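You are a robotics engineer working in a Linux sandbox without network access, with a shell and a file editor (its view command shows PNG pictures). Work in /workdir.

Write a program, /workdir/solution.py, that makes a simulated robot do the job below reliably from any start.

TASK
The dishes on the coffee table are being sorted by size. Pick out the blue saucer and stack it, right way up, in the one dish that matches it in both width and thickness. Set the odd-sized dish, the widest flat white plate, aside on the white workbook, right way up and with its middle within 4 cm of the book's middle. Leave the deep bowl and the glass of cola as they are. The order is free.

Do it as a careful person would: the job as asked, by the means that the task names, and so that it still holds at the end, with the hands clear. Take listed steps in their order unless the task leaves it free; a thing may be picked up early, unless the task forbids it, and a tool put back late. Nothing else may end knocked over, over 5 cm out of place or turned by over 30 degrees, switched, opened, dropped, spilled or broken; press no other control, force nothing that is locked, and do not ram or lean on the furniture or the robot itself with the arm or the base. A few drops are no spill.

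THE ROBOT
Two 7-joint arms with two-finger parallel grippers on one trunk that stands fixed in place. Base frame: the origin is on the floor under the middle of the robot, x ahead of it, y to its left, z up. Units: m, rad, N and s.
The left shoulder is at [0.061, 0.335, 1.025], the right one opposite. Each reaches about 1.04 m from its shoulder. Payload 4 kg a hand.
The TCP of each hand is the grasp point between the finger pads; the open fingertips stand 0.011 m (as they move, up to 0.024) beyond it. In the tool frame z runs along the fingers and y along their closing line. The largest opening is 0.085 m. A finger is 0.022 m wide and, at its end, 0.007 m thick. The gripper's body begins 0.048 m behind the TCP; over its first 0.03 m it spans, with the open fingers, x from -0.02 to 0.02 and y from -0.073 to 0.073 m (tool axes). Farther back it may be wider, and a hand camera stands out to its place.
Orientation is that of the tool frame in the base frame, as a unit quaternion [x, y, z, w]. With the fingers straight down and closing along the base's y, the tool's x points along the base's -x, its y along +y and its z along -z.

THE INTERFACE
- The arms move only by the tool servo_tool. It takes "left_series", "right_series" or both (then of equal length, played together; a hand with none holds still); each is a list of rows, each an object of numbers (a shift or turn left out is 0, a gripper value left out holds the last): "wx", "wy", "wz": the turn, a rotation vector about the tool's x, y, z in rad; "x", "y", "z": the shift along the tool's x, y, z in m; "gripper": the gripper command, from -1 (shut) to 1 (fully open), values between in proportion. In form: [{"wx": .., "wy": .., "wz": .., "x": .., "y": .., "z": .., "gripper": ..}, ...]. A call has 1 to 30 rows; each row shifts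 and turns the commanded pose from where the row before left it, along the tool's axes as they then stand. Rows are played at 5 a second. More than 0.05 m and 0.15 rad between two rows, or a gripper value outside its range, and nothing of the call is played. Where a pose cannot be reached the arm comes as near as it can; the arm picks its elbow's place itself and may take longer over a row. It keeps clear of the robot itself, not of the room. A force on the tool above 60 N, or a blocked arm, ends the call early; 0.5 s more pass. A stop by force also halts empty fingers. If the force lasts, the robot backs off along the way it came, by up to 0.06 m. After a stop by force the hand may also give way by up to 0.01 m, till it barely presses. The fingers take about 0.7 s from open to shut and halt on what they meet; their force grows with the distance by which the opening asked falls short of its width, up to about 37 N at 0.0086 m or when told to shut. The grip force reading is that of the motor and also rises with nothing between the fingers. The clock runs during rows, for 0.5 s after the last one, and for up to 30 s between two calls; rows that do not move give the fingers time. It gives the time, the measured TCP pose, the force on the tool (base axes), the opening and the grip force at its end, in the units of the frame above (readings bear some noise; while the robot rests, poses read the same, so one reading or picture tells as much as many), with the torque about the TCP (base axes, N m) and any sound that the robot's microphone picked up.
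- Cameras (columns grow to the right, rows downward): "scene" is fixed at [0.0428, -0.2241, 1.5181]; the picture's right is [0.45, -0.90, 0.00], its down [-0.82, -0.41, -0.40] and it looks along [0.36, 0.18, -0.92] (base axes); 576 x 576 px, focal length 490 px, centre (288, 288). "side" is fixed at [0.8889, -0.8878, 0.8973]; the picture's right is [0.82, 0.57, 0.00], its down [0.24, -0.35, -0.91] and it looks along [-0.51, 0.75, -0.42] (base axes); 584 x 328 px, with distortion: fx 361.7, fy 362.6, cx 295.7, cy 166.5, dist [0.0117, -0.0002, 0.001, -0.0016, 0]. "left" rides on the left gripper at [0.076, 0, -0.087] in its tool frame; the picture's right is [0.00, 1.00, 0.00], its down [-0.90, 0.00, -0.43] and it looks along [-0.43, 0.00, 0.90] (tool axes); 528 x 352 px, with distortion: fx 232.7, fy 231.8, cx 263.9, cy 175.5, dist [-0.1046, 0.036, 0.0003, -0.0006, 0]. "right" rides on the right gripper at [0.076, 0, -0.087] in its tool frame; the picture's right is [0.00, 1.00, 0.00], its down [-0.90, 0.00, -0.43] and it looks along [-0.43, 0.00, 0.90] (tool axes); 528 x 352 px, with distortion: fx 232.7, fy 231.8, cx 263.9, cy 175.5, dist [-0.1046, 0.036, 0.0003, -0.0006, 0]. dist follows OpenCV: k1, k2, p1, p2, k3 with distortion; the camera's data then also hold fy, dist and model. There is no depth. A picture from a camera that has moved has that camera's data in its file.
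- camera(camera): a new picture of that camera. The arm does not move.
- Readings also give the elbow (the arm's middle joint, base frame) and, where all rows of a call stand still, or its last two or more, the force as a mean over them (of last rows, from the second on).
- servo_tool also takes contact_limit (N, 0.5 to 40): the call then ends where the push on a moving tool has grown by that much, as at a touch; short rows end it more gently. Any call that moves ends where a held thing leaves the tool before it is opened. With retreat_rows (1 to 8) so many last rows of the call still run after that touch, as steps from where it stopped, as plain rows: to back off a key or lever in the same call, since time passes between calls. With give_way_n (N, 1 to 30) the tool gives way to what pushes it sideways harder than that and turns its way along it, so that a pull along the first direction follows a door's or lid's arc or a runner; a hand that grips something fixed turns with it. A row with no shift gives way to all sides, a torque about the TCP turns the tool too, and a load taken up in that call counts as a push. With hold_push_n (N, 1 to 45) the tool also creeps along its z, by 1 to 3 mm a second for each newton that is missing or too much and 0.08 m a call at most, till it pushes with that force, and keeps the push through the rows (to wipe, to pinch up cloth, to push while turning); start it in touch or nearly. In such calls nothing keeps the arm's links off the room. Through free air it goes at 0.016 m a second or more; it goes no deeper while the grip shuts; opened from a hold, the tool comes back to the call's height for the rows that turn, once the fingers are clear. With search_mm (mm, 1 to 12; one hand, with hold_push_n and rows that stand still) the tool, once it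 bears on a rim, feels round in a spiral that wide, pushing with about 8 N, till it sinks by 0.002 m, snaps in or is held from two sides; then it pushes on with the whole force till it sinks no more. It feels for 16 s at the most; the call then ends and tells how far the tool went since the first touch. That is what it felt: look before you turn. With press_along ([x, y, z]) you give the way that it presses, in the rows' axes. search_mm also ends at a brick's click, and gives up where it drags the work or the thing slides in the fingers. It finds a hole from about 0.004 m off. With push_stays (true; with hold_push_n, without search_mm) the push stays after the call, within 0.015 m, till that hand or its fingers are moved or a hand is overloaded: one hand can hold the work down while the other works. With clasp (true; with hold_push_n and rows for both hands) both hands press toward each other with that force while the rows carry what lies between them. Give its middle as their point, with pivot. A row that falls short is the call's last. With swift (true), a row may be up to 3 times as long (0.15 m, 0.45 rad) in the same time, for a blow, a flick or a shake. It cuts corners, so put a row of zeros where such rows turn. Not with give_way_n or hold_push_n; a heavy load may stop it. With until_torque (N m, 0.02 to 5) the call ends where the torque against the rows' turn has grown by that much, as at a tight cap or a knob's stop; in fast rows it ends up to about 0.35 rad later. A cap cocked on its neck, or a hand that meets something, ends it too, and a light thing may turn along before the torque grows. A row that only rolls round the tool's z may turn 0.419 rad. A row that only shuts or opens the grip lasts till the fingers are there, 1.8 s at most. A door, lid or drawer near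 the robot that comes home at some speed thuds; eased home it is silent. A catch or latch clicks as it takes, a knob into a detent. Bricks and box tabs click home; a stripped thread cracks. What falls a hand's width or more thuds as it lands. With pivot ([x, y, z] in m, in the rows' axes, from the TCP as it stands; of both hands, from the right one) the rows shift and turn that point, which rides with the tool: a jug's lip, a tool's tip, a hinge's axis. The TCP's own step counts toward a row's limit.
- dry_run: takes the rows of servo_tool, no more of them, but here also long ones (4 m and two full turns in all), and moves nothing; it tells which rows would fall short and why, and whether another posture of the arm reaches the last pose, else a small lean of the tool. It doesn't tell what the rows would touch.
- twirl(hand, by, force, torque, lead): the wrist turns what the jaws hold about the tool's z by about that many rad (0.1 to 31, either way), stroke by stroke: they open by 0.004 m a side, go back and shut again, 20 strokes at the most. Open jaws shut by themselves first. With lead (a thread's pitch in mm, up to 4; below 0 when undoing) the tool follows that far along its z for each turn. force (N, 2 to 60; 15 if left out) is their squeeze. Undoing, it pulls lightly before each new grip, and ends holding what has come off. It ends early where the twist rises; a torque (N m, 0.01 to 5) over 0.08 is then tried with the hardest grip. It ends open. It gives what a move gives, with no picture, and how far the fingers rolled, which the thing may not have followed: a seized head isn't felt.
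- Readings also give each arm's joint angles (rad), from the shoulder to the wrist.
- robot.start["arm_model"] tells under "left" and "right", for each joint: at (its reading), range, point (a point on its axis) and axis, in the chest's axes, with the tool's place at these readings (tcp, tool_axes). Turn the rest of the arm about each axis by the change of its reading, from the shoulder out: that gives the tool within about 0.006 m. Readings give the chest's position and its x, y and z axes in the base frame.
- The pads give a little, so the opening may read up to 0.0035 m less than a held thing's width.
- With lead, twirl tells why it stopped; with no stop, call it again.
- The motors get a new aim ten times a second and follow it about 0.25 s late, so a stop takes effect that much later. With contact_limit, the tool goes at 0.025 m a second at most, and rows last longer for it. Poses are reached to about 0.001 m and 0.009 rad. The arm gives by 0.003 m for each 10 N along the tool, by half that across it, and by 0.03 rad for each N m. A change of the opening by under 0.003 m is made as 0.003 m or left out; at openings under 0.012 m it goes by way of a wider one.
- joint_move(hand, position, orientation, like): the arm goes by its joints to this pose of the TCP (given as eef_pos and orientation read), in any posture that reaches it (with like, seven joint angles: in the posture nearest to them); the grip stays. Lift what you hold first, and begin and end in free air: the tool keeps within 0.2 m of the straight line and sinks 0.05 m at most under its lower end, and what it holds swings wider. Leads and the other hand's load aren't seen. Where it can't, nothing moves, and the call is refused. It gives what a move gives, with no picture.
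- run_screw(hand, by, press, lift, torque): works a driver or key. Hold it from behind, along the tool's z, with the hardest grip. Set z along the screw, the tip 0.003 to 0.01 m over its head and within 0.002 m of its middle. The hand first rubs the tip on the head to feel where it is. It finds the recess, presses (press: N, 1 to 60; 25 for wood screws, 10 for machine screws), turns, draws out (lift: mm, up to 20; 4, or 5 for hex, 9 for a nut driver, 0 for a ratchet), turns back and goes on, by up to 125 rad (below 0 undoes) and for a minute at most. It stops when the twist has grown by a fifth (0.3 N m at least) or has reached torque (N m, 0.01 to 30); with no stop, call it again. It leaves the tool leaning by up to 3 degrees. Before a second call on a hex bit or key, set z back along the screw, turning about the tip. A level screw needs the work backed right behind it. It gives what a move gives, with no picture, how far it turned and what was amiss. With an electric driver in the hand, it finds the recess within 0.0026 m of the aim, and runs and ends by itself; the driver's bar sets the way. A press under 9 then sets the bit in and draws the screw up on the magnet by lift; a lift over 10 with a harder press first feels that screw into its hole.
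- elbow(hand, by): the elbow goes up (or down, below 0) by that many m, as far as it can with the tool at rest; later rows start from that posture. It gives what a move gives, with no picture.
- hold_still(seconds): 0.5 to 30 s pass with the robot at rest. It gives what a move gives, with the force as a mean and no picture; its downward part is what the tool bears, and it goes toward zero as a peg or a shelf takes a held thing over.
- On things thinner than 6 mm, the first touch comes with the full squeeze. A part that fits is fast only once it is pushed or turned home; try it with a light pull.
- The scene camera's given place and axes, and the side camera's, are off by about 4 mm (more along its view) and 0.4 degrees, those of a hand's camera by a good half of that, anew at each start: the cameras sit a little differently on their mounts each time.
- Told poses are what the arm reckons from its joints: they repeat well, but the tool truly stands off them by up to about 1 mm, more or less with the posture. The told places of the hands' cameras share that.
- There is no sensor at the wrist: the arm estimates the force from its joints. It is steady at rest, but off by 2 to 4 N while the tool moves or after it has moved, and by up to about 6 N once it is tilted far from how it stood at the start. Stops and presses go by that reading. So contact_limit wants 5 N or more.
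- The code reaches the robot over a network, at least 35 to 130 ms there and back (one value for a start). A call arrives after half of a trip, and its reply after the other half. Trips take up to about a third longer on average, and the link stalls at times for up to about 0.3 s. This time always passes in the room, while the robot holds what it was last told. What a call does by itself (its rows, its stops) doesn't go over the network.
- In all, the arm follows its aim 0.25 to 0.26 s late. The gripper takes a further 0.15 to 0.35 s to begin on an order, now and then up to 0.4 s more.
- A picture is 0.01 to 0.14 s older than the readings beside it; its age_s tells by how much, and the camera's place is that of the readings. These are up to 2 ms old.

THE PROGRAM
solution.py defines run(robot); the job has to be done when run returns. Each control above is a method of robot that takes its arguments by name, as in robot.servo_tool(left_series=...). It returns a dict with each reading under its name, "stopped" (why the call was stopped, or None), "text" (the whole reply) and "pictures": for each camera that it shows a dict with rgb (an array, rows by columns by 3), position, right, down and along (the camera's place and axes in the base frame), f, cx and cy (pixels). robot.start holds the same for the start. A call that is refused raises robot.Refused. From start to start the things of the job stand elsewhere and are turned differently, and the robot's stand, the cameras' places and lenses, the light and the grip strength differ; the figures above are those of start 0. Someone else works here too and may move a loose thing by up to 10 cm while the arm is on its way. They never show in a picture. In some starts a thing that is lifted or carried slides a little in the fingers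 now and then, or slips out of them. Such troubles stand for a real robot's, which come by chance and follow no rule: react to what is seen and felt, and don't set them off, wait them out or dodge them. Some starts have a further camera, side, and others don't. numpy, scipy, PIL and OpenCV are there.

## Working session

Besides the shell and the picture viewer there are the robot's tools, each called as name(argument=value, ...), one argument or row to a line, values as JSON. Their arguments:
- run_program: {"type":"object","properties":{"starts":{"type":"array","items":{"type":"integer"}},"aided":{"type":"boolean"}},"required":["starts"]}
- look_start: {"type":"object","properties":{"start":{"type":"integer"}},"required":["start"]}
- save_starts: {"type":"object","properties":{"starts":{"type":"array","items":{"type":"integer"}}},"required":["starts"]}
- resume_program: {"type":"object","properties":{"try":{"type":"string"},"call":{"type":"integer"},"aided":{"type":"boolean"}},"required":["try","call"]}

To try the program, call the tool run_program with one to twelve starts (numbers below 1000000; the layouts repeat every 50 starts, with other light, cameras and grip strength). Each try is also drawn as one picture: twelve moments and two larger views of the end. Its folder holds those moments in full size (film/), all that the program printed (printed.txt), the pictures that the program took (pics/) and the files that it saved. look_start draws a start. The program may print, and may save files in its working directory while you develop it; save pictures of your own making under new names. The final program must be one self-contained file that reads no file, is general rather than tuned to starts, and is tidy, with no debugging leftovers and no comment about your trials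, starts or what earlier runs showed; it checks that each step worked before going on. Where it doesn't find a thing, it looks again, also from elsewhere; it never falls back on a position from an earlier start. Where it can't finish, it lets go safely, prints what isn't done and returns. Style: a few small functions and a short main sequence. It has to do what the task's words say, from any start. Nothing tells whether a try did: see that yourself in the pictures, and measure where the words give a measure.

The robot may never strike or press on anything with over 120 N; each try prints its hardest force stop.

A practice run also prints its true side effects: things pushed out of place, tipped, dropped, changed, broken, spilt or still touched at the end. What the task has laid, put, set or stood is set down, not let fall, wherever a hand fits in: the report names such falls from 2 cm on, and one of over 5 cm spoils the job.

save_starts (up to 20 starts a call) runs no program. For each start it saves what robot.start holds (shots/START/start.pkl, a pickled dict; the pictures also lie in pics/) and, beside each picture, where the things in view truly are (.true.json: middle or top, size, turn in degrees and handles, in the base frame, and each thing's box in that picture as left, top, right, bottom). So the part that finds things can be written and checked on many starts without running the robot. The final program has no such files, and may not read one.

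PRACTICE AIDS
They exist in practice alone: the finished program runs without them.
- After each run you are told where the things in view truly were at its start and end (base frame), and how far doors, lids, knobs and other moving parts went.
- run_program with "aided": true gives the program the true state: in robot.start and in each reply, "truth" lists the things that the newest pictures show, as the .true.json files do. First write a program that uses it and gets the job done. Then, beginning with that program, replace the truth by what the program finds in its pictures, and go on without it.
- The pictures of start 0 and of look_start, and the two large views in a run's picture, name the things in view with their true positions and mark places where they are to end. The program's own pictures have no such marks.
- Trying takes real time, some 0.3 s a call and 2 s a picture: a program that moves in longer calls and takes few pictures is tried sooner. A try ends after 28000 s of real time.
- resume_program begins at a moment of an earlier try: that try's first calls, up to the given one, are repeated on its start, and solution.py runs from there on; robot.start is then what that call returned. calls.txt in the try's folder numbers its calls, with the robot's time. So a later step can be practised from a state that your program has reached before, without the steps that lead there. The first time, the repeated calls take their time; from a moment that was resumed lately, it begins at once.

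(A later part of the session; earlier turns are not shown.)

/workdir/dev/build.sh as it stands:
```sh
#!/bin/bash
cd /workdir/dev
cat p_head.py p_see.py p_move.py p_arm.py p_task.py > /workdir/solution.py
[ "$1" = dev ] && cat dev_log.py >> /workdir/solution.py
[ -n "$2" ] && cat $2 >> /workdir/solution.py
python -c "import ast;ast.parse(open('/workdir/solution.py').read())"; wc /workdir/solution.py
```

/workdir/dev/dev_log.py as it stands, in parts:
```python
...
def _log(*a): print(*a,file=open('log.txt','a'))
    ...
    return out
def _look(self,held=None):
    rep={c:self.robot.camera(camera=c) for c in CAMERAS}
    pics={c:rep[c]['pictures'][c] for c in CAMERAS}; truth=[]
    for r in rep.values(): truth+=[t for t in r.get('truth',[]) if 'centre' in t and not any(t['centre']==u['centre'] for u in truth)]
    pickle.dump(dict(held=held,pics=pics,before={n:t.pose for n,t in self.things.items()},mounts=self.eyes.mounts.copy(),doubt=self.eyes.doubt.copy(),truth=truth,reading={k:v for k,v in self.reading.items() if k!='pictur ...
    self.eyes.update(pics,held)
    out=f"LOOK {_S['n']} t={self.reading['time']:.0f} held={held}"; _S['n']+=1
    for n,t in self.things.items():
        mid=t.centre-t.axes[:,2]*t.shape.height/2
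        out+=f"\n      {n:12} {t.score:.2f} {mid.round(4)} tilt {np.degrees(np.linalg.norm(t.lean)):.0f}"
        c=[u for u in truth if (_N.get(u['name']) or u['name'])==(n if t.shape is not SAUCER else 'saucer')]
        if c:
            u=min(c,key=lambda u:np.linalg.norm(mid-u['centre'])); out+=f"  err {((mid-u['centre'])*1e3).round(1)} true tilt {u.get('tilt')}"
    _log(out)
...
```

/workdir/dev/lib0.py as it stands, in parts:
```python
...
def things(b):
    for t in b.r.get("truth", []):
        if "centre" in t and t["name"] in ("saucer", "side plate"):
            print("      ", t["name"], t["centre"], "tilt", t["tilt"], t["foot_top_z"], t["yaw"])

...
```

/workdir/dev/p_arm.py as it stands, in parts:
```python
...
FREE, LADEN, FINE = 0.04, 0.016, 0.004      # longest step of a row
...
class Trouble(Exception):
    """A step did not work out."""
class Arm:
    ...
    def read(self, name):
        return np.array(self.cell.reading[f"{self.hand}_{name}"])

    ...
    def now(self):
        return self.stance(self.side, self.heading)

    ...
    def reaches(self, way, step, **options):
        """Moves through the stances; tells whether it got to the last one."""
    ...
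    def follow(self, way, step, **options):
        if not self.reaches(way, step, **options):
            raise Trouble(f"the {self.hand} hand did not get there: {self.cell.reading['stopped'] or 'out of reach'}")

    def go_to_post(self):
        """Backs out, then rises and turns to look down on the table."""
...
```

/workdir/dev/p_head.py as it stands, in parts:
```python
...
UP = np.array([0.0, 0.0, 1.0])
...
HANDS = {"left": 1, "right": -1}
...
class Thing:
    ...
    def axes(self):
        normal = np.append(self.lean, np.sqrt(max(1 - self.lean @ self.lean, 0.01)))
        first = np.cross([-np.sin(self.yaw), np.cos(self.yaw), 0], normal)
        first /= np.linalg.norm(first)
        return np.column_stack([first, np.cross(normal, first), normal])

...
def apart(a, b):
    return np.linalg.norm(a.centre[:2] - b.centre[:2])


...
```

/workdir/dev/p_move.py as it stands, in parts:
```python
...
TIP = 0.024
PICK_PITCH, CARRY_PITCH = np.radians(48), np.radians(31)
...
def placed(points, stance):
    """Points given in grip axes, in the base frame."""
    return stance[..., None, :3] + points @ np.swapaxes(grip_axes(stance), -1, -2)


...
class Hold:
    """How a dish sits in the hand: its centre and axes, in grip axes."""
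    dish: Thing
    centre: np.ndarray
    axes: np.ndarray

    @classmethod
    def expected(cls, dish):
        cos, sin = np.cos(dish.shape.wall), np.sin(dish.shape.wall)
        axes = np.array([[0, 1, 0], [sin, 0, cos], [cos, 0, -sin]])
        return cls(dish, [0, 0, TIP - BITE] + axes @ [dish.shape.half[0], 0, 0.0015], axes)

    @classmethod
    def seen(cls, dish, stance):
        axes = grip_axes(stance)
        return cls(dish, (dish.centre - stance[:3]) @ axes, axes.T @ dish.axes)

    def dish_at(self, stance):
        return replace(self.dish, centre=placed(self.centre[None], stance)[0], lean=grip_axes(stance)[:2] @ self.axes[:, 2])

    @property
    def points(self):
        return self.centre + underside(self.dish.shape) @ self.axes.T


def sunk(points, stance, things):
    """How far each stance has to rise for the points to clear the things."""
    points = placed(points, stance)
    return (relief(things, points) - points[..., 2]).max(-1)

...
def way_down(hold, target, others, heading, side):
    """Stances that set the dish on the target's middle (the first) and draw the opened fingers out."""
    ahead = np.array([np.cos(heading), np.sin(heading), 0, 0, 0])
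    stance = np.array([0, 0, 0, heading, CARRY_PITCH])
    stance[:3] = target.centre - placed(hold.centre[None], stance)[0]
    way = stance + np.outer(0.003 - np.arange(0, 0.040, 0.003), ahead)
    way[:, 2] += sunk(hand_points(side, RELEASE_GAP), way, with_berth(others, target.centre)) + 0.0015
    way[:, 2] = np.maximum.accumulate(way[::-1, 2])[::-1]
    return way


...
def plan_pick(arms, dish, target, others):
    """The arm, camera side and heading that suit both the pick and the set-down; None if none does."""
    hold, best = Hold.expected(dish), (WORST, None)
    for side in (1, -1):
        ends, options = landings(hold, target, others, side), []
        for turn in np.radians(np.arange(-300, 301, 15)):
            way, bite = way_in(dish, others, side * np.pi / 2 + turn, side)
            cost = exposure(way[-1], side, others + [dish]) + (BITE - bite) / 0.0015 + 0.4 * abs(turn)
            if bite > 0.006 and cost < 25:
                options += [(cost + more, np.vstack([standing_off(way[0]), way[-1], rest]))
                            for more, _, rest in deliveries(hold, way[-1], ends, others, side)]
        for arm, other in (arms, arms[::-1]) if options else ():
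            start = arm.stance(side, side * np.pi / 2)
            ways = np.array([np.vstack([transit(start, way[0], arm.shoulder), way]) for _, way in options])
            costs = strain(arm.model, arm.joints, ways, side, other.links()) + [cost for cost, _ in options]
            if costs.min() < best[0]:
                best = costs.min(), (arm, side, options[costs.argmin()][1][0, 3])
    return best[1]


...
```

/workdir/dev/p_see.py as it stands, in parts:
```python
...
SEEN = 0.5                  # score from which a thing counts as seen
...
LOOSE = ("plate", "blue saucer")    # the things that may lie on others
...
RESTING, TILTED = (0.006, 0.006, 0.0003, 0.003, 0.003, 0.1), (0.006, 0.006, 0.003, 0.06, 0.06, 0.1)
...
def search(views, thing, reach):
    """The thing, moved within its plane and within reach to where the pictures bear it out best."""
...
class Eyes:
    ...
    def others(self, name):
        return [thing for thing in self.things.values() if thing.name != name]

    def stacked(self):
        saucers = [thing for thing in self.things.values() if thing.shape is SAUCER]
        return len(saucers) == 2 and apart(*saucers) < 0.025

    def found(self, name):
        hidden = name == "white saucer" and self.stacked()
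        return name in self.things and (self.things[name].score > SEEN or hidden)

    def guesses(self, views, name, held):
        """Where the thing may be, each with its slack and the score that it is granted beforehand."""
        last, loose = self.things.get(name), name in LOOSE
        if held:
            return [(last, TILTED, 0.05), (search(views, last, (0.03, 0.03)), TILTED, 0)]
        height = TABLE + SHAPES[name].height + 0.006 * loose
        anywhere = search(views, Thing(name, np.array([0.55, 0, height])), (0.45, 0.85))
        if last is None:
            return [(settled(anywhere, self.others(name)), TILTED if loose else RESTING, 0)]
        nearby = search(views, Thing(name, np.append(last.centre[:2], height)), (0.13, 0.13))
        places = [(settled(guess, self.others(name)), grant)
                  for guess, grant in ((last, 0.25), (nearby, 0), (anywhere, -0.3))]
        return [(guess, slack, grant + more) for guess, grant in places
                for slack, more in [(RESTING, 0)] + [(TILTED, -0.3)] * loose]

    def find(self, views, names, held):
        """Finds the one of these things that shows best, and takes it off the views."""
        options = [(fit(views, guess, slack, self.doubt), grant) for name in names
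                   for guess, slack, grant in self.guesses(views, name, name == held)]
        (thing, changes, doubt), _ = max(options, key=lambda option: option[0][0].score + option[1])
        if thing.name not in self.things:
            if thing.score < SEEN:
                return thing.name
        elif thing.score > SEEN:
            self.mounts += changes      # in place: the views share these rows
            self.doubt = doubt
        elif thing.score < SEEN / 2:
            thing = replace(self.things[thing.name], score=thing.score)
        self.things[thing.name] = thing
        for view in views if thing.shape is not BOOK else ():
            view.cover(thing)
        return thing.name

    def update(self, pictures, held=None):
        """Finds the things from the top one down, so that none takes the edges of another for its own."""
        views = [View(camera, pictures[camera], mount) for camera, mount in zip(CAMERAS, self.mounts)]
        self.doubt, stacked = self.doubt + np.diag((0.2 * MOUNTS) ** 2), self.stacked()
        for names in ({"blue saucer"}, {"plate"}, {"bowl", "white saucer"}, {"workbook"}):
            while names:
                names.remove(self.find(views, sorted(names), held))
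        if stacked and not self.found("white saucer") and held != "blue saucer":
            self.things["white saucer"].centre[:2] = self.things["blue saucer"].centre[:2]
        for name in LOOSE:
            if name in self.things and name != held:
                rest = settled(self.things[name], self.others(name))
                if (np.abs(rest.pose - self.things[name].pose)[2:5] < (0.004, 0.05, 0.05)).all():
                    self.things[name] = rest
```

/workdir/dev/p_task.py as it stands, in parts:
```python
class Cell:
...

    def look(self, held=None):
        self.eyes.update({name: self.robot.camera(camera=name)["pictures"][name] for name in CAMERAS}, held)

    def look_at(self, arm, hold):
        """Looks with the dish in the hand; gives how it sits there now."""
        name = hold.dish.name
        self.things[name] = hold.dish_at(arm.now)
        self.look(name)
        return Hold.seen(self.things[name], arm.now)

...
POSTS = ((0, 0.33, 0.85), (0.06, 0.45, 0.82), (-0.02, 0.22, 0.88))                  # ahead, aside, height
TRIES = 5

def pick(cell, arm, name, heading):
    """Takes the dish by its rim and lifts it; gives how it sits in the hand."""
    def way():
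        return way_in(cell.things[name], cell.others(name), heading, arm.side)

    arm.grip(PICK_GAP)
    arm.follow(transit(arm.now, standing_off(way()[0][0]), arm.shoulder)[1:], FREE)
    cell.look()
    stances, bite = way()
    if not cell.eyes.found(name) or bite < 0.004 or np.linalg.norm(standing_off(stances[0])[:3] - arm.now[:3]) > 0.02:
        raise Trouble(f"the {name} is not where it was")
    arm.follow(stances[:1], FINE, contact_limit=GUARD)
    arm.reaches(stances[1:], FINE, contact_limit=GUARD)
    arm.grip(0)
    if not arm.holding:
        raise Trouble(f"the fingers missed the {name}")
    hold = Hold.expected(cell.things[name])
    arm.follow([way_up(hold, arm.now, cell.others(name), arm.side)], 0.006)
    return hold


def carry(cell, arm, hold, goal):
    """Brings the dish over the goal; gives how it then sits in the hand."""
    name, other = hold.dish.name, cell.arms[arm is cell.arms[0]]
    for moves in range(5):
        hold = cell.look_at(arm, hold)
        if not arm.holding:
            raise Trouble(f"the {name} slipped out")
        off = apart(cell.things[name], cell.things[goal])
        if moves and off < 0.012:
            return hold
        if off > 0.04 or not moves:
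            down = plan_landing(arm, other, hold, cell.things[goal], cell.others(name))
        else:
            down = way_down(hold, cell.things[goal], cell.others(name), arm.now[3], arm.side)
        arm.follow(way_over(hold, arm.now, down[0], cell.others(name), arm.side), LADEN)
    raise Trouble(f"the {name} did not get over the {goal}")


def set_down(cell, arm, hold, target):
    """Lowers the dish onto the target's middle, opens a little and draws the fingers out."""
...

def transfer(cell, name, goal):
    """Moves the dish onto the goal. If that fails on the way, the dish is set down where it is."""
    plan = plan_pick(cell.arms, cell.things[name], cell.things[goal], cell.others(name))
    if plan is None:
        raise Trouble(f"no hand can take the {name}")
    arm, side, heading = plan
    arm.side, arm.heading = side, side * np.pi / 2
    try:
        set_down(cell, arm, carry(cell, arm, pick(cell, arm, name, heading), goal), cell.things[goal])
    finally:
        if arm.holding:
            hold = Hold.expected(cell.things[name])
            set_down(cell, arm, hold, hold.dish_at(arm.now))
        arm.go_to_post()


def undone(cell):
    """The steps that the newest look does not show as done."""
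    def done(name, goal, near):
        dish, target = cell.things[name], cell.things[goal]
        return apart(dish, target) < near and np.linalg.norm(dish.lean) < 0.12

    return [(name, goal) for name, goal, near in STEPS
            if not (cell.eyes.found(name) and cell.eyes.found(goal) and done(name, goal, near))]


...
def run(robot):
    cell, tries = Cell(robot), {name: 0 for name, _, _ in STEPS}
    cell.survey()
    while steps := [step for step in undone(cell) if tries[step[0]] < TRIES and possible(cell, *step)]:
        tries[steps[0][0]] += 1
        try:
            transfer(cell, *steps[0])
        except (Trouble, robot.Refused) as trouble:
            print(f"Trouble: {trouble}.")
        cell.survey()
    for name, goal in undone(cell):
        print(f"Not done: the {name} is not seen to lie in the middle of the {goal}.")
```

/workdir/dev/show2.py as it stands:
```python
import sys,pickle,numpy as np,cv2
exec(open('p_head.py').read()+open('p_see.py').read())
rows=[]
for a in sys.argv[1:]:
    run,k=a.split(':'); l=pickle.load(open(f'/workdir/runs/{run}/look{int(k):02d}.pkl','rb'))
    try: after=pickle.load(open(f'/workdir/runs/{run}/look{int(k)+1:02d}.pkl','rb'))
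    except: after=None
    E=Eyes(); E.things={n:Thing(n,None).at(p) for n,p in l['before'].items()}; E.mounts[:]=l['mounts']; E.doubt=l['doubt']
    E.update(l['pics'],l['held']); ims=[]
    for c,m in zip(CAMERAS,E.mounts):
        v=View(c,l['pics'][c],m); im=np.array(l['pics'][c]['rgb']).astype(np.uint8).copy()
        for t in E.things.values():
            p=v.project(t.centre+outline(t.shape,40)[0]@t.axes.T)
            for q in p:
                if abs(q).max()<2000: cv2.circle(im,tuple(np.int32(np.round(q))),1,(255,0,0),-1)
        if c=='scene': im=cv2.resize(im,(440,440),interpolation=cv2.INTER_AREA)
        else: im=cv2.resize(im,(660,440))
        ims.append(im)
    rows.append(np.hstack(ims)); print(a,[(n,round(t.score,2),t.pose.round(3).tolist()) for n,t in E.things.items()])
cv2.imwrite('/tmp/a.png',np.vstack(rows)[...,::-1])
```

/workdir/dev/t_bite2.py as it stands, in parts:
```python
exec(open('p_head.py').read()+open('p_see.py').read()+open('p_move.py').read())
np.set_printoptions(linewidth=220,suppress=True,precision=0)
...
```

```bash
cd /workdir/dev; python - <<'EOF'
s=open('p_move.py').read()
s=s.replace("way = stance + np.outer(0.003 - np.arange","way = stance + np.outer(0.005 - np.arange")
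s=s.replace("if bite > 0.006 and cost < 25:","if bite > 0.016 and cost < 25:")
s=s.replace('''    @property
    def points(self):
        return self.centre + underside''','''    @property
    def sound(self):
        """The dish shows where it should, and does not droop."""
        droop = np.linalg.norm(self.axes[:, 2] - Hold.expected(self.dish).axes[:, 2])
        return self.dish.score > SEEN / 2 and droop < 0.12

    @property
    def points(self):
        return self.centre + underside''')
open('p_move.py','w').write(s)

s=open('p_see.py').read()
s=s.replace('''    def guesses(self, views, name, held):
        """Where the thing may be, each with its slack and the score that it is granted beforehand."""
        last, loose = self.things.get(name), name in LOOSE
        if held:
            return [(last, TILTED, 0.05), (search(views, last, (0.03, 0.03)), TILTED, 0)]
''','''    def guesses(self, views, name, held):
        """Where the thing may be, each with its slack and the score that it is granted beforehand."""
        last, loose = self.things.get(name), name in LOOSE
        if name in held:
            return [(last, TILTED, 0.1)] + [(search(views, way, (0.04, 0.04)), TILTED, 0) for way in held[name]]
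''')
s=s.replace("in self.guesses(views, name, name == held)]","in self.guesses(views, name, held)]")
s=s.replace('''    def update(self, pictures, held=None):
        """Finds the things from the top one down, so that none takes the edges of another for its own."""
''','''    def update(self, pictures, held=()):
        """Finds the things from the top one down, so that none takes the edges of another for its own.

        For a dish in the hand, held gives under its name the ways in which it may hang there.
        """
''')
s=s.replace('''        if stacked and not self.found("white saucer") and held != "blue saucer":
            self.things["white saucer"].centre[:2] = self.things["blue saucer"].centre[:2]
''','''        if stacked and not self.stacked() and self.things["white saucer"].score < 0.1 and not held:
            self.things["white saucer"].centre[:2] = self.things["blue saucer"].centre[:2]      # moved as a stack
''')
s=s.replace("if name in self.things and name != held:","if name in self.things and name not in held:")
s=s.replace("apart(*saucers) < 0.025","apart(*saucers) < 0.035")
open('p_see.py','w').write(s)

s=open('p_task.py').read()
s=s.replace("def look(self, held=None):","def look(self, held=()):")
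s=s.replace('''        self.look(name)
''','''        self.look({name: [hold.dish_at(arm.now + [0, 0, 0, 0, droop]) for droop in np.arange(-0.1, 0.35, 0.1)]})
''')
s=s.replace("bite < 0.004","bite < 0.013")
s=s.replace('''def carry(cell, arm, hold, goal):
    """Brings the dish over the goal; gives how it then sits in the hand."""''','''def carry(cell, arm, hold, goal, wary):
    """Brings the dish over the goal, if wary only in a sound hold; gives how it then sits in the hand."""''')
s=s.replace('''        if off > 0.04 or not moves:
''','''        if off > 0.04 or not moves:
            if wary and not hold.sound:
                raise Trouble(f"the {name} hangs badly")
''')
s=s.replace("def transfer(cell, name, goal):","def transfer(cell, name, goal, wary):")
s=s.replace('''        set_down(cell, arm, carry(cell, arm, pick(cell, arm, name, heading), goal), cell.things[goal])
''','''        hold = pick(cell, arm, name, heading)
        hold = carry(cell, arm, hold, goal, wary)
        set_down(cell, arm, hold, cell.things[goal])
''')
s=s.replace('''def undone(cell):''','''def nudge(cell, name, goal):
    """Slides a saucer that lies askew in its twin to the middle, with the shut fingertips on its bottom."""
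    dish, target = cell.things[name], cell.things[goal]
    arm = min(cell.arms, key=lambda arm: np.linalg.norm(arm.shoulder - dish.centre))

    def above(thing, height):
        return np.append(thing.centre + (TIP + height) * UP, (arm.heading, np.pi / 2))

    try:
        arm.follow([above(dish, 0.25), above(dish, 0.02)], FREE)
        arm.reaches([above(dish, -0.02)], FINE, contact_limit=5)
        arm.reaches([np.append(target.centre[:2], arm.now[2:])], FINE, hold_push_n=5)
    finally:
        arm.go_to_post()


def undone(cell):''')
s=s.replace('''        tries[steps[0][0]] += 1
        try:
            transfer(cell, *steps[0])
''','''        name, goal = steps[0]
        tries[name] += 1
        try:
            if name == "blue saucer" and cell.eyes.stacked():
                nudge(cell, name, goal)
            else:
                transfer(cell, name, goal, wary=tries[name] < TRIES - 1)
''')
s=s.replace("TRIES = 5","TRIES = 6")
open('p_task.py','w').write(s)
s=open('dev_log.py').read()
s=s.replace("def _look(self,held=None):","def _look(self,held=()):").replace("dict(held=held,","dict(held={n:[t.pose for t in held[n]] for n in held},").replace("held={held}","held={list(held)[0] if held else None}")
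open('dev_log.py','w').write(s)
s=open('show2.py').read()
s=s.replace("E.update(l['pics'],l['held'])","E.update(l['pics'],held_of(l,E))").replace("rows=[]","exec(open('p_move.py').read()+open('replay.py').read())\nrows=[]")
open('show2.py','w').write(s)
EOF
cat > replay.py <<'EOF'
def stance_of(r,hand):
    R=Rotation.from_quat(r[hand+'_orientation']).as_matrix(); side=np.sign(R[2,1]); left=side*R[:,0]; h=np.arctan2(-left[0],left[1])
    return np.r_[r[hand+'_eef_pos'],h,np.arctan2(-R[2,2],R[:2,2]@[np.cos(h),np.sin(h)])]
def held_of(l,E):
    if not l['held']: return ()
    n=l['held'] if isinstance(l['held'],str) else list(l['held'])[0]
    r=l['reading']; st=stance_of(r,min(HANDS,key=lambda h:r[h+'_eef_pos'][2])); hold=Hold.seen(E.things[n],st)
    return {n:[hold.dish_at(st+[0,0,0,0,d]) for d in np.arange(-0.1,0.35,0.1)]}
EOF
python show2.py 017_start25:6 017_start24:7 017_start28:9
```

```text
017_start25:6 [('blue saucer', np.float32(0.58), [0.395, 0.179, 0.476, -0.002, 0.017, 0.0]), ('plate', np.float32(2.12), [0.379, -0.045, 0.482, 0.077, -0.224, 0.0]), ('white saucer', np.float32(0.0), [0.394, 0.184, 0.47, -0.0, 0.0, 0.0]), ('bowl', np.float32(1.76), [0.593, 0.13, 0.518, -0.0, -0.0, -0.0]), ('workbook', np.float32(2.33), [0.461, -0.385, 0.464, 0.0, -0.0, 3.069])]
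017_start24:7 [('blue saucer', np.float32(2.0), [0.583, 0.24, 0.476, 0.001, 0.003, 0.0]), ('plate', np.float32(0.72), [0.611, -0.418, 0.512, 0.151, 0.092, -0.0]), ('white saucer', np.float32(0.01), [0.584, 0.243, 0.47, 0.0, 0.0, -0.0]), ('bowl', np.float32(1.72), [0.719, 0.077, 0.518, 0.0, 0.0, -0.0]), ('workbook', np.float32(1.02), [0.608, -0.422, 0.464, 0.0, 0.001, 0.962])]
017_start28:9 [('blue saucer', np.float32(1.77), [0.639, 0.267, 0.476, 0.007, 0.002, 0.0]), ('plate', np.float32(0.77), [0.675, -0.345, 0.509, 0.136, 0.008, -0.0]), ('white saucer', np.float32(0.09), [0.642, 0.269, 0.47, 0.001, -0.0, -0.0]), ('bowl', np.float32(1.88), [0.771, 0.081, 0.518, -0.0, 0.0, 0.0]), ('workbook', np.float32(1.05), [0.675, -0.346, 0.464, 0.001, 0.001, 3.047])]
```

View /tmp/a.png

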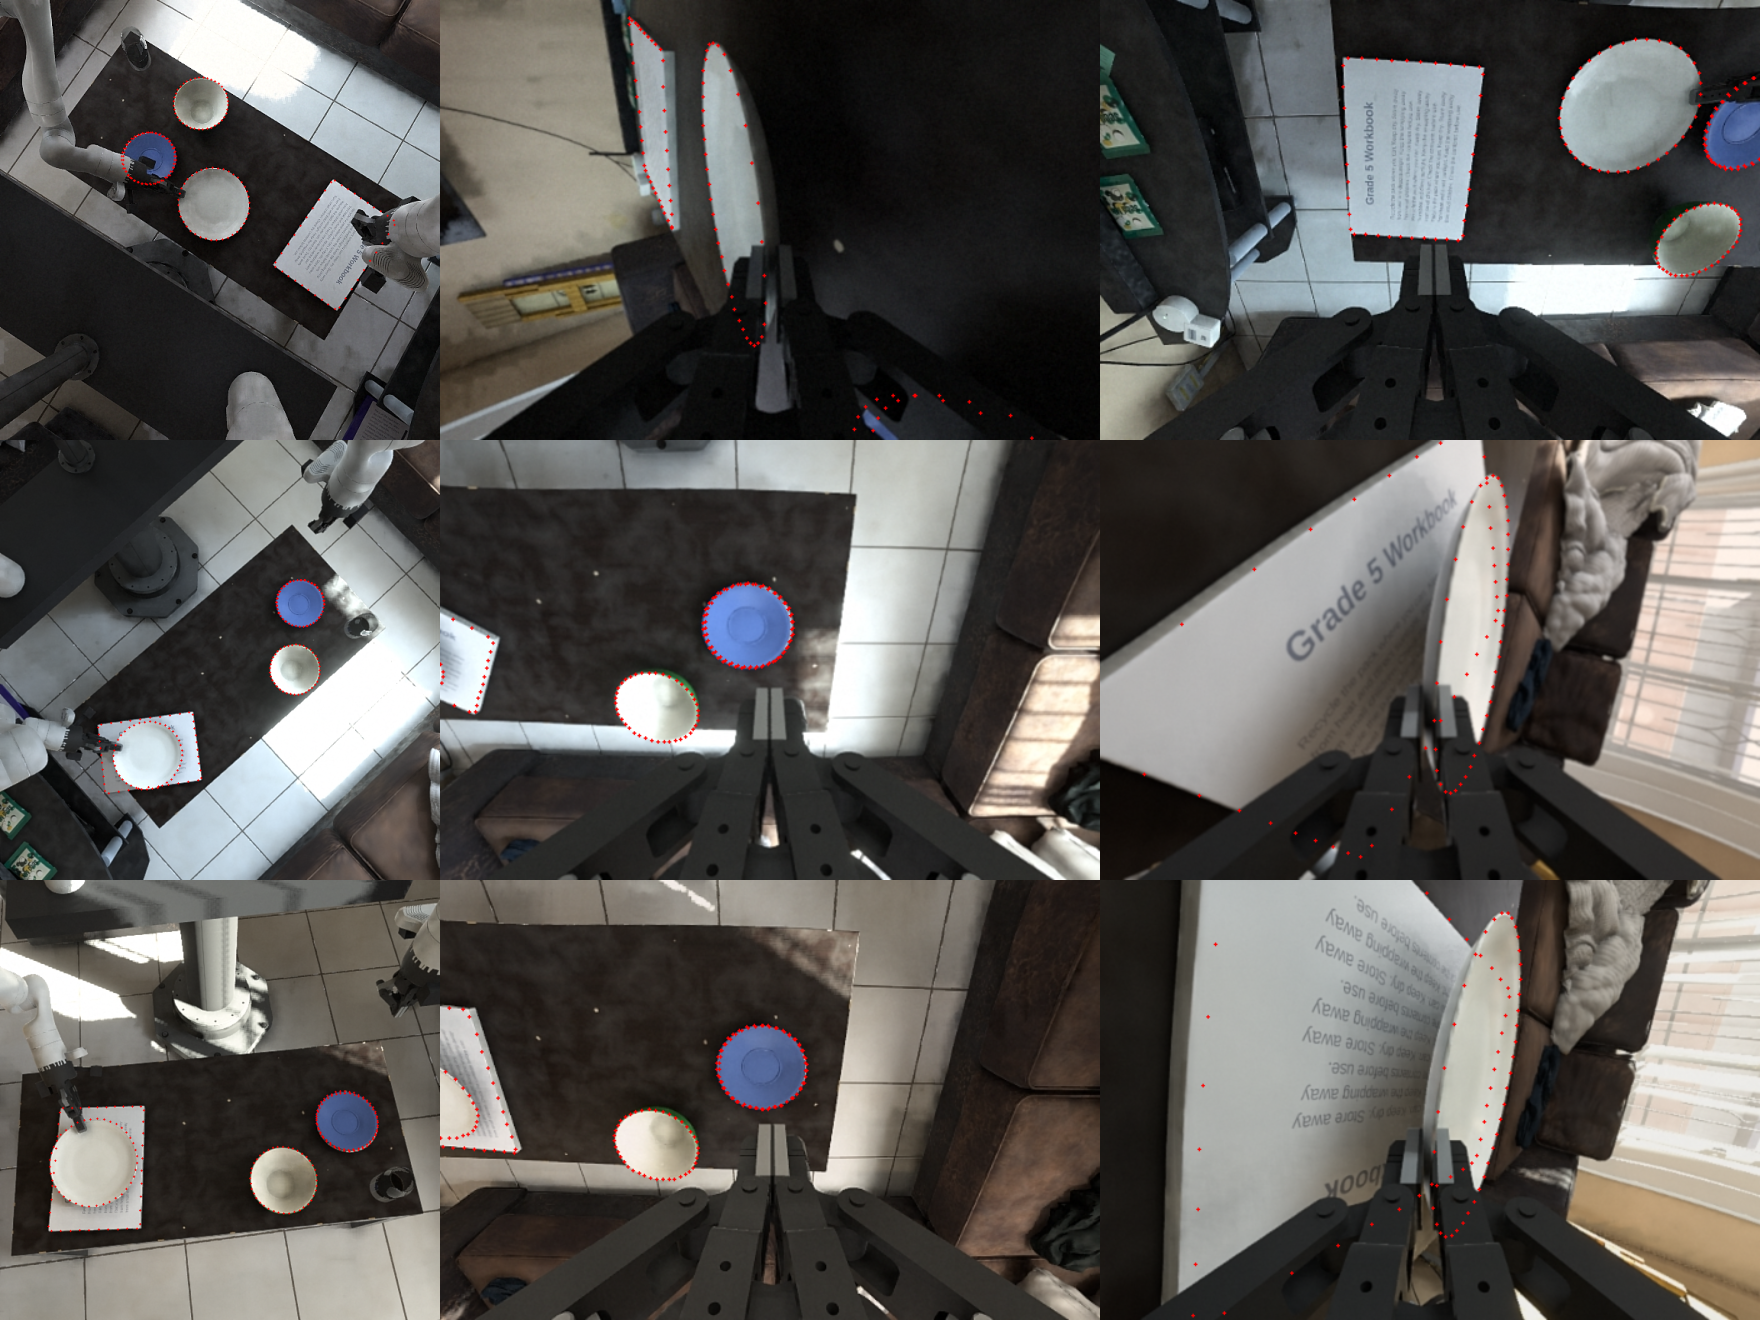

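```bash
cd /workdir/dev; python - <<'EOF'
s=open('p_move.py').read()
s=s.replace('''        """The dish shows where it should, and does not droop."""
        droop = np.linalg.norm(self.axes[:, 2] - Hold.expected(self.dish).axes[:, 2])
        return self.dish.score > SEEN / 2 and droop < 0.12
''','''        """The dish is seen in the hand, and hangs little lower than it should."""
        lowest = [placed(hold.points, np.array([0, 0, 0, 0, CARRY_PITCH]))[:, 2].min()
                  for hold in (Hold.expected(self.dish), self)]
        return self.dish.score > SEEN / 2 and lowest[0] - lowest[1] < 0.013
''')
open('p_move.py','w').write(s)
EOF
cat > inj_off.py <<'EOF'

_sd=set_down; _I={'n':0}
def set_down(cell,arm,hold,target):
    if _I['n']==0:
        _I['n']=1; rng=np.random.default_rng(int(abs(target.centre[1])*1e5)); a=rng.uniform(0,6.28); r=rng.uniform(.014,.033)
        _log('INJECT',r,np.degrees(a)); down=way_down(hold,target,cell.others(hold.dish.name),arm.now[3],arm.side)
        target=replace(target,centre=target.centre+[r*np.cos(a),r*np.sin(a),0])
    _sd(cell,arm,hold,target)
STEPS=STEPS[:1]
EOF
./build.sh dev inj_off.py
```

```text
  900  5297 44278 /workdir/solution.py
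```

run_program(
  starts=[1,2,3,4,5,23],
  aided=true,
)

```text
start 1: the program ran to its end; ended at 76 s after 42 calls; force stops 0; side effects: none; picture: runs/018_start1/film.png
truly, at the start (base frame, m): saucer middle [0.561, 0.02, 0.466], turned -90.0 degrees; saucer top [0.519, 0.236, 0.456], turned -54.0 degrees; side plate middle [0.561, 0.02, 0.46], turned -90.0 degrees; workbook middle [0.731, -0.342, 0.457], turned 177.0 degrees; saucer middle [0.519, 0.236, 0.46], turned -54.0 degrees; cereal bowl middle [0.781, 0.18, 0.484], turned -90.0 degrees; coffee table middle [0.649, 0.03, 0.225], turned -92.0 degrees; glass middle [0.822, 0.421, 0.515], turned -90.0 degrees
truly, at the end (base frame, m): saucer middle [0.52, 0.233, 0.466], turned -95.0 degrees; saucer top [0.52, 0.236, 0.456], turned -55.0 degrees; side plate middle [0.561, 0.02, 0.46], turned -90.0 degrees; workbook middle [0.731, -0.342, 0.457], turned 177.0 degrees; saucer middle [0.52, 0.236, 0.46], turned -55.0 degrees; glass middle [0.822, 0.421, 0.515], turned -90.0 degrees

start 2: the program ran to its end; ended at 96 s after 53 calls; force stops 0; side effects: none; picture: runs/018_start2/film.png
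truly, at the start (base frame, m): saucer middle [0.5, 0.087, 0.466], turned -90.0 degrees; saucer top [0.577, 0.486, 0.456], turned -94.0 degrees; side plate middle [0.5, 0.087, 0.46], turned -90.0 degrees; workbook middle [0.578, -0.257, 0.457], turned -152.0 degrees; saucer middle [0.577, 0.486, 0.46], turned -94.0 degrees; glass middle [0.761, 0.488, 0.515], turned -90.0 degrees; cereal bowl middle [0.72, 0.247, 0.484], turned -90.0 degrees; coffee table middle [0.588, 0.097, 0.225], turned -92.0 degrees
truly, at the end (base frame, m): saucer middle [0.577, 0.49, 0.466], turned -54.0 degrees; saucer top [0.577, 0.487, 0.456], turned -94.0 degrees; side plate middle [0.5, 0.087, 0.46], turned -90.0 degrees; workbook middle [0.578, -0.257, 0.457], turned -152.0 degrees
Not done: the blue saucer is not seen to lie in the middle of the white saucer.

start 3: the program ran to its end; ended at 79 s after 42 calls; force stops 0; side effects: none; picture: runs/018_start3/film.png
truly, at the start (base frame, m): saucer middle [0.377, -0.03, 0.466], turned -90.0 degrees; saucer top [0.349, 0.307, 0.456], turned 149.0 degrees; side plate middle [0.377, -0.03, 0.46], turned -90.0 degrees; workbook middle [0.543, -0.367, 0.457], turned 120.0 degrees; cereal bowl middle [0.597, 0.13, 0.484], turned -90.0 degrees; glass middle [0.638, 0.371, 0.515], turned -90.0 degrees; saucer middle [0.349, 0.307, 0.46], turned 149.0 degrees; coffee table middle [0.465, -0.02, 0.225], turned -92.0 degrees
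truly, at the end (base frame, m): saucer middle [0.346, 0.307, 0.466], turned -93.0 degrees; saucer top [0.349, 0.307, 0.456], turned 149.0 degrees; side plate middle [0.377, -0.03, 0.46], turned -90.0 degrees; workbook middle [0.543, -0.367, 0.457], turned 120.0 degrees; saucer middle [0.349, 0.307, 0.46], turned 149.0 degrees; glass middle [0.638, 0.371, 0.515], turned -90.0 degrees; cereal bowl middle [0.597, 0.13, 0.484], turned -90.0 degrees

start 4: the program ran to its end; ended at 77 s after 37 calls; force stops 0; side effects: none; picture: runs/018_start4/film.png
truly, at the start (base frame, m): saucer middle [0.5, 0.199, 0.466], turned -90.0 degrees; saucer top [0.464, 0.578, 0.456], turned 126.0 degrees; side plate middle [0.5, 0.199, 0.46], turned -90.0 degrees; workbook middle [0.665, -0.131, 0.457], turned 76.0 degrees; saucer middle [0.464, 0.578, 0.46], turned 126.0 degrees; cereal bowl middle [0.72, 0.359, 0.484], turned -90.0 degrees; glass middle [0.761, 0.6, 0.515], turned -90.0 degrees; coffee table middle [0.588, 0.209, 0.225], turned -92.0 degrees
truly, at the end (base frame, m): saucer middle [0.469, 0.574, 0.467], turned -56.0 degrees; saucer top [0.464, 0.578, 0.456], turned 126.0 degrees; side plate middle [0.5, 0.199, 0.46], turned -90.0 degrees; workbook middle [0.665, -0.131, 0.457], turned 76.0 degrees; saucer middle [0.464, 0.578, 0.46], turned 126.0 degrees; cereal bowl middle [0.72, 0.359, 0.484], turned -90.0 degrees

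start 5: the program ran to its end; ended at 81 s after 42 calls; force stops 0; side effects: none; picture: runs/018_start5/film.png
truly, at the start (base frame, m): saucer middle [0.561, -0.03, 0.466], turned -90.0 degrees; saucer top [0.586, 0.364, 0.456], turned -179.0 degrees; side plate middle [0.561, -0.03, 0.46], turned -90.0 degrees; workbook middle [0.665, -0.328, 0.457], turned 68.0 degrees; saucer middle [0.586, 0.364, 0.46], turned -179.0 degrees; cereal bowl middle [0.781, 0.13, 0.484], turned -90.0 degrees; coffee table middle [0.649, -0.02, 0.225], turned -92.0 degrees; glass middle [0.822, 0.371, 0.515], turned -90.0 degrees
truly, at the end (base frame, m): saucer middle [0.59, 0.363, 0.466], turned -101.0 degrees; saucer top [0.585, 0.364, 0.456], turned 178.0 degrees; side plate middle [0.561, -0.03, 0.46], turned -90.0 degrees; workbook middle [0.665, -0.328, 0.457], turned 68.0 degrees; saucer middle [0.585, 0.364, 0.46], turned 178.0 degrees; glass middle [0.822, 0.371, 0.515], turned -90.0 degrees

start 23: the program ran to its end; ended at 83 s after 42 calls; force stops 0; side effects: none; picture: runs/018_start23/film.png
truly, at the start (base frame, m): saucer middle [0.636, -0.08, 0.466], turned -90.0 degrees; saucer top [0.62, 0.221, 0.456], turned -31.0 degrees; side plate middle [0.636, -0.08, 0.46], turned -90.0 degrees; workbook middle [0.756, -0.32, 0.457], turned -5.0 degrees; saucer middle [0.62, 0.221, 0.46], turned -31.0 degrees; cereal bowl middle [0.856, 0.08, 0.484], turned -90.0 degrees; coffee table middle [0.724, -0.07, 0.225], turned -92.0 degrees; glass middle [0.897, 0.321, 0.515], turned -90.0 degrees
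truly, at the end (base frame, m): saucer middle [0.62, 0.217, 0.466], turned -29.0 degrees; saucer top [0.62, 0.221, 0.456], turned -31.0 degrees; side plate middle [0.636, -0.08, 0.46], turned -90.0 degrees; workbook middle [0.756, -0.32, 0.457], turned -5.0 degrees; saucer middle [0.62, 0.221, 0.46], turned -31.0 degrees
```

```bash
cd /workdir/runs; for r in 018_start1 018_start2 018_start5; do echo $r; grep INJECT $r/log.txt; awk '/^LOOK 4/,0' $r/log.txt | grep -v 'bowl  \|workbook  \|plate  ' | cut -c1-250; done;  for r in 018_start3 018_start4 018_start23; do grep INJECT $r/log.txt; awk '/^LOOK 4/,0' $r/log.txt | grep 'saucer  *[0-9]' ; done; cd ../dev; python show2.py 018_start2:5 018_start2:6 018_start2:7
```

```text
018_start1
INJECT 0.025872726840728957 237.2078257277752
LOOK 4 t=64 held=None
      blue saucer  1.99 [0.5161 0.2237 0.4678] tilt 3  err [ 0.1 -1.3 -0.2] true tilt 3
      white saucer 0.32 [0.5202 0.2351 0.46  ] tilt 0  err [ 0.2 -0.9  0. ] true tilt 0
    68.3 left 10 rows   at [0.5157 0.2251 0.5208] h 90 p 90 gap 0.0 f [-1. -2. -0.]  
    71.1 left 10 rows  {'contact_limit': 5} at [0.5168 0.2248 0.4878] h 90 p 90 gap 0.0 f [-0. -2.  1.] stopped in row 10 (left hand): the force on the tool changed by as much as was asked; the commanded pose now lies on the row's line, as far along 
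    72.2 left 3 rows  {'hold_push_n': 5} at [0.5202 0.2341 0.4865] h 90 p 90 gap 0.0 f [-2. -3.  2.]   [saucer [0.52  0.233 0.466] tilt 0]
    75.4 left 13 rows   at [0.5604 0.3429 0.8485] h 90 p 90 gap 0.0 f [-2. -2.  1.]  
LOOK 5 t=75 held=None
      blue saucer  1.95 [0.5208 0.2328 0.466 ] tilt 0  err [ 0.8 -0.2  0. ] true tilt 0
      white saucer 0.06 [0.5202 0.2351 0.46  ] tilt 0  err [ 0.2 -0.9  0. ] true tilt 0
018_start2
INJECT 0.029936561479974283 49.710545551271956
LOOK 4 t=70 held=None
      blue saucer  0.64 [0.5778 0.5012 0.4685] tilt 5  err [-0.2 -0.8 -0.5] true tilt 5
      white saucer 0.41 [0.5769 0.4844 0.46  ] tilt 0  err [-0.1 -2.6 -0. ] true tilt 0
    75.8 left 11 rows   at [0.5784 0.4993 0.5211] h 90 p 90 gap 0.0 f [0. 2. 3.]  
    78.5 left 10 rows  {'contact_limit': 5} at [0.5773 0.5007 0.489 ] h 90 p 90 gap 0.0 f [-0.  1.  3.] stopped in row 10 (left hand): the force on the tool changed by as much as was asked; the commanded pose now lies on the row's line, as far along 
    80.0 left 5 rows  {'hold_push_n': 5} at [0.5774 0.484  0.4861] h 90 p 90 gap 0.0 f [-0.  1.  3.]   [saucer [0.577 0.49  0.466] tilt 0] [saucer [0.577 0.487 0.46 ] tilt 0]
    83.4 left 14 rows   at [0.5011 0.3787 0.849 ] h 90 p 90 gap 0.0 f [1. 2. 1.]  
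LOOK 5 t=83 held=None
      blue saucer  0.37 [0.5773 0.4889 0.4685] tilt 5  err [ 0.3 -1.1  2.5] true tilt 0
      white saucer 0.18 [0.5769 0.4844 0.46  ] tilt 0  err [-0.1 -2.6 -0. ] true tilt 0
    87.1 left 5 rows   at [0.5613 0.5018 0.8196] h 90 p 90 gap 0.0 f [ 1. -1.  0.]  
    88.6 right 5 rows   at [ 0.5605 -0.3987  0.8194] h 90 p 90 gap 0.0 f [-1.  2.  3.]  
LOOK 6 t=89 held=None
      blue saucer  0.44 [0.5773 0.4882 0.4663] tilt 1  err [ 0.3 -1.8  0.3] true tilt 0
      white saucer 0.13 [0.5769 0.4844 0.46  ] tilt 0  err [-0.1 -2.6 -0. ] true tilt 0
    93.2 left 9 rows   at [0.4804 0.2721 0.8812] h 90 p 90 gap 0.0 f [1. 2. 1.]  
    95.6 right 9 rows   at [ 0.4809 -0.1678  0.8799] h 90 p 90 gap 0.0 f [ 1. -4.  2.]  
LOOK 7 t=96 held=None
      blue saucer  0.32 [0.5776 0.4824 0.466 ] tilt 0  err [ 0.6 -7.6 -0. ] true tilt 0
      white saucer 0.16 [0.5769 0.4844 0.46  ] tilt 0  err [-0.1 -5.6 -6. ] true tilt 0
018_start5
INJECT 0.03190649601752167 147.23511226410793
LOOK 4 t=69 held=None
      blue saucer  0.82 [0.5672 0.3731 0.4713] tilt 10  err [-3.8  0.1  2.3] true tilt 5
      white saucer 0.41 [0.5841 0.3631 0.46  ] tilt 0  err [-0.9 -0.9  0. ] true tilt 0
    73.6 left 9 rows   at [0.568  0.3727 0.5258] h 90 p 90 gap 0.0 f [-0. -2. -2.]  
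    76.5 left 11 rows  {'contact_limit': 5} at [0.5678 0.3719 0.4896] h 90 p 90 gap 0.0 f [ 2. -1. -1.] stopped in row 11 (left hand): the force on the tool changed by as much as was asked; the commanded pose now lies on the row's line, as far along 
    78.1 left 5 rows  {'hold_push_n': 5} at [0.583  0.3643 0.4861] h 90 p 90 gap 0.0 f [-4.  1.  8.]   [saucer [0.59  0.363 0.466] tilt 0]
    81.1 left 12 rows   at [0.5602 0.312  0.8481] h 90 p 90 gap 0.0 f [ 0. -0. -1.]  
LOOK 5 t=81 held=None
      blue saucer  0.94 [0.584  0.3624 0.4714] tilt 3  err [-6.  -0.6  5.4] true tilt 0
      white saucer 0.08 [0.5841 0.3631 0.46  ] tilt 0  err [-0.9 -0.9  0. ] true tilt 0
INJECT 0.023525335590503606 199.1604836969469
      blue saucer  1.00 [0.3319 0.3026 0.4686] tilt 5  err [-0.1 -0.4 -0.4] true tilt 5
      white saucer 0.37 [0.3492 0.3064 0.46  ] tilt 0  err [ 0.2 -0.6 -0. ] true tilt 0
      blue saucer  1.91 [0.347  0.3062 0.4709] tilt 2  err [ 1.  -0.8  4.9] true tilt 0
      white saucer 0.00 [0.3492 0.3064 0.46  ] tilt 0  err [ 0.2 -0.6 -0. ] true tilt 0
INJECT 0.017584032095230594 53.75605512935851
      blue saucer  1.74 [0.4686 0.5742 0.4693] tilt 6  err [-0.4  0.2  2.3] true tilt 1
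      white saucer 0.11 [0.4639 0.5774 0.46  ] tilt 0  err [-0.1 -0.6 -0. ] true tilt 0
INJECT 0.024817546128129905 270.0108008987933
      blue saucer  2.04 [0.6207 0.2011 0.469 ] tilt 6  err [-0.3  0.1  0. ] true tilt 6
      white saucer 0.43 [0.6193 0.2215 0.46  ] tilt 0  err [-0.7  0.5  0. ] true tilt 0
      blue saucer  1.90 [0.6193 0.2166 0.4664] tilt 1  err [-0.7 -0.4  0.4] true tilt 0
      white saucer 0.10 [0.6193 0.2215 0.46  ] tilt 0  err [-0.7  0.5  0. ] true tilt 0
018_start2:5 [('blue saucer', np.float32(0.37), [0.577, 0.488, 0.478, -0.003, -0.081, 0.0]), ('plate', np.float32(3.0), [0.5, 0.086, 0.47, -0.0, -0.0, -0.0]), ('bowl', np.float32(2.25), [0.72, 0.246, 0.518, 0.001, 0.0, 0.0]), ('white saucer', np.float32(0.18), [0.577, 0.484, 0.47, -0.0, -0.0, 0.0]), ('workbook', np.float32(1.82), [0.578, -0.258, 0.464, -0.0, -0.0, 0.491])]
018_start2:6 [('blue saucer', np.float32(0.44), [0.577, 0.488, 0.476, -0.001, -0.009, 0.0]), ('plate', np.float32(1.72), [0.5, 0.086, 0.47, -0.0, -0.0, -0.0]), ('bowl', np.float32(1.48), [0.72, 0.245, 0.518, 0.001, 0.0, 0.0]), ('white saucer', np.float32(0.13), [0.577, 0.484, 0.47, -0.0, -0.0, 0.0]), ('workbook', np.float32(1.91), [0.578, -0.259, 0.464, 0.0, -0.001, 0.492])]
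018_start2:7 [('blue saucer', np.float32(0.32), [0.578, 0.482, 0.476, -0.0, -0.0, 0.0]), ('plate', np.float32(3.0), [0.5, 0.086, 0.47, -0.0, -0.0, -0.0]), ('bowl', np.float32(1.92), [0.72, 0.246, 0.518, 0.0, 0.0, 0.0]), ('white saucer', np.float32(0.16), [0.577, 0.484, 0.47, -0.0, -0.0, 0.0]), ('workbook', np.float32(2.08), [0.578, -0.258, 0.464, -0.0, -0.0, 0.492])]
```

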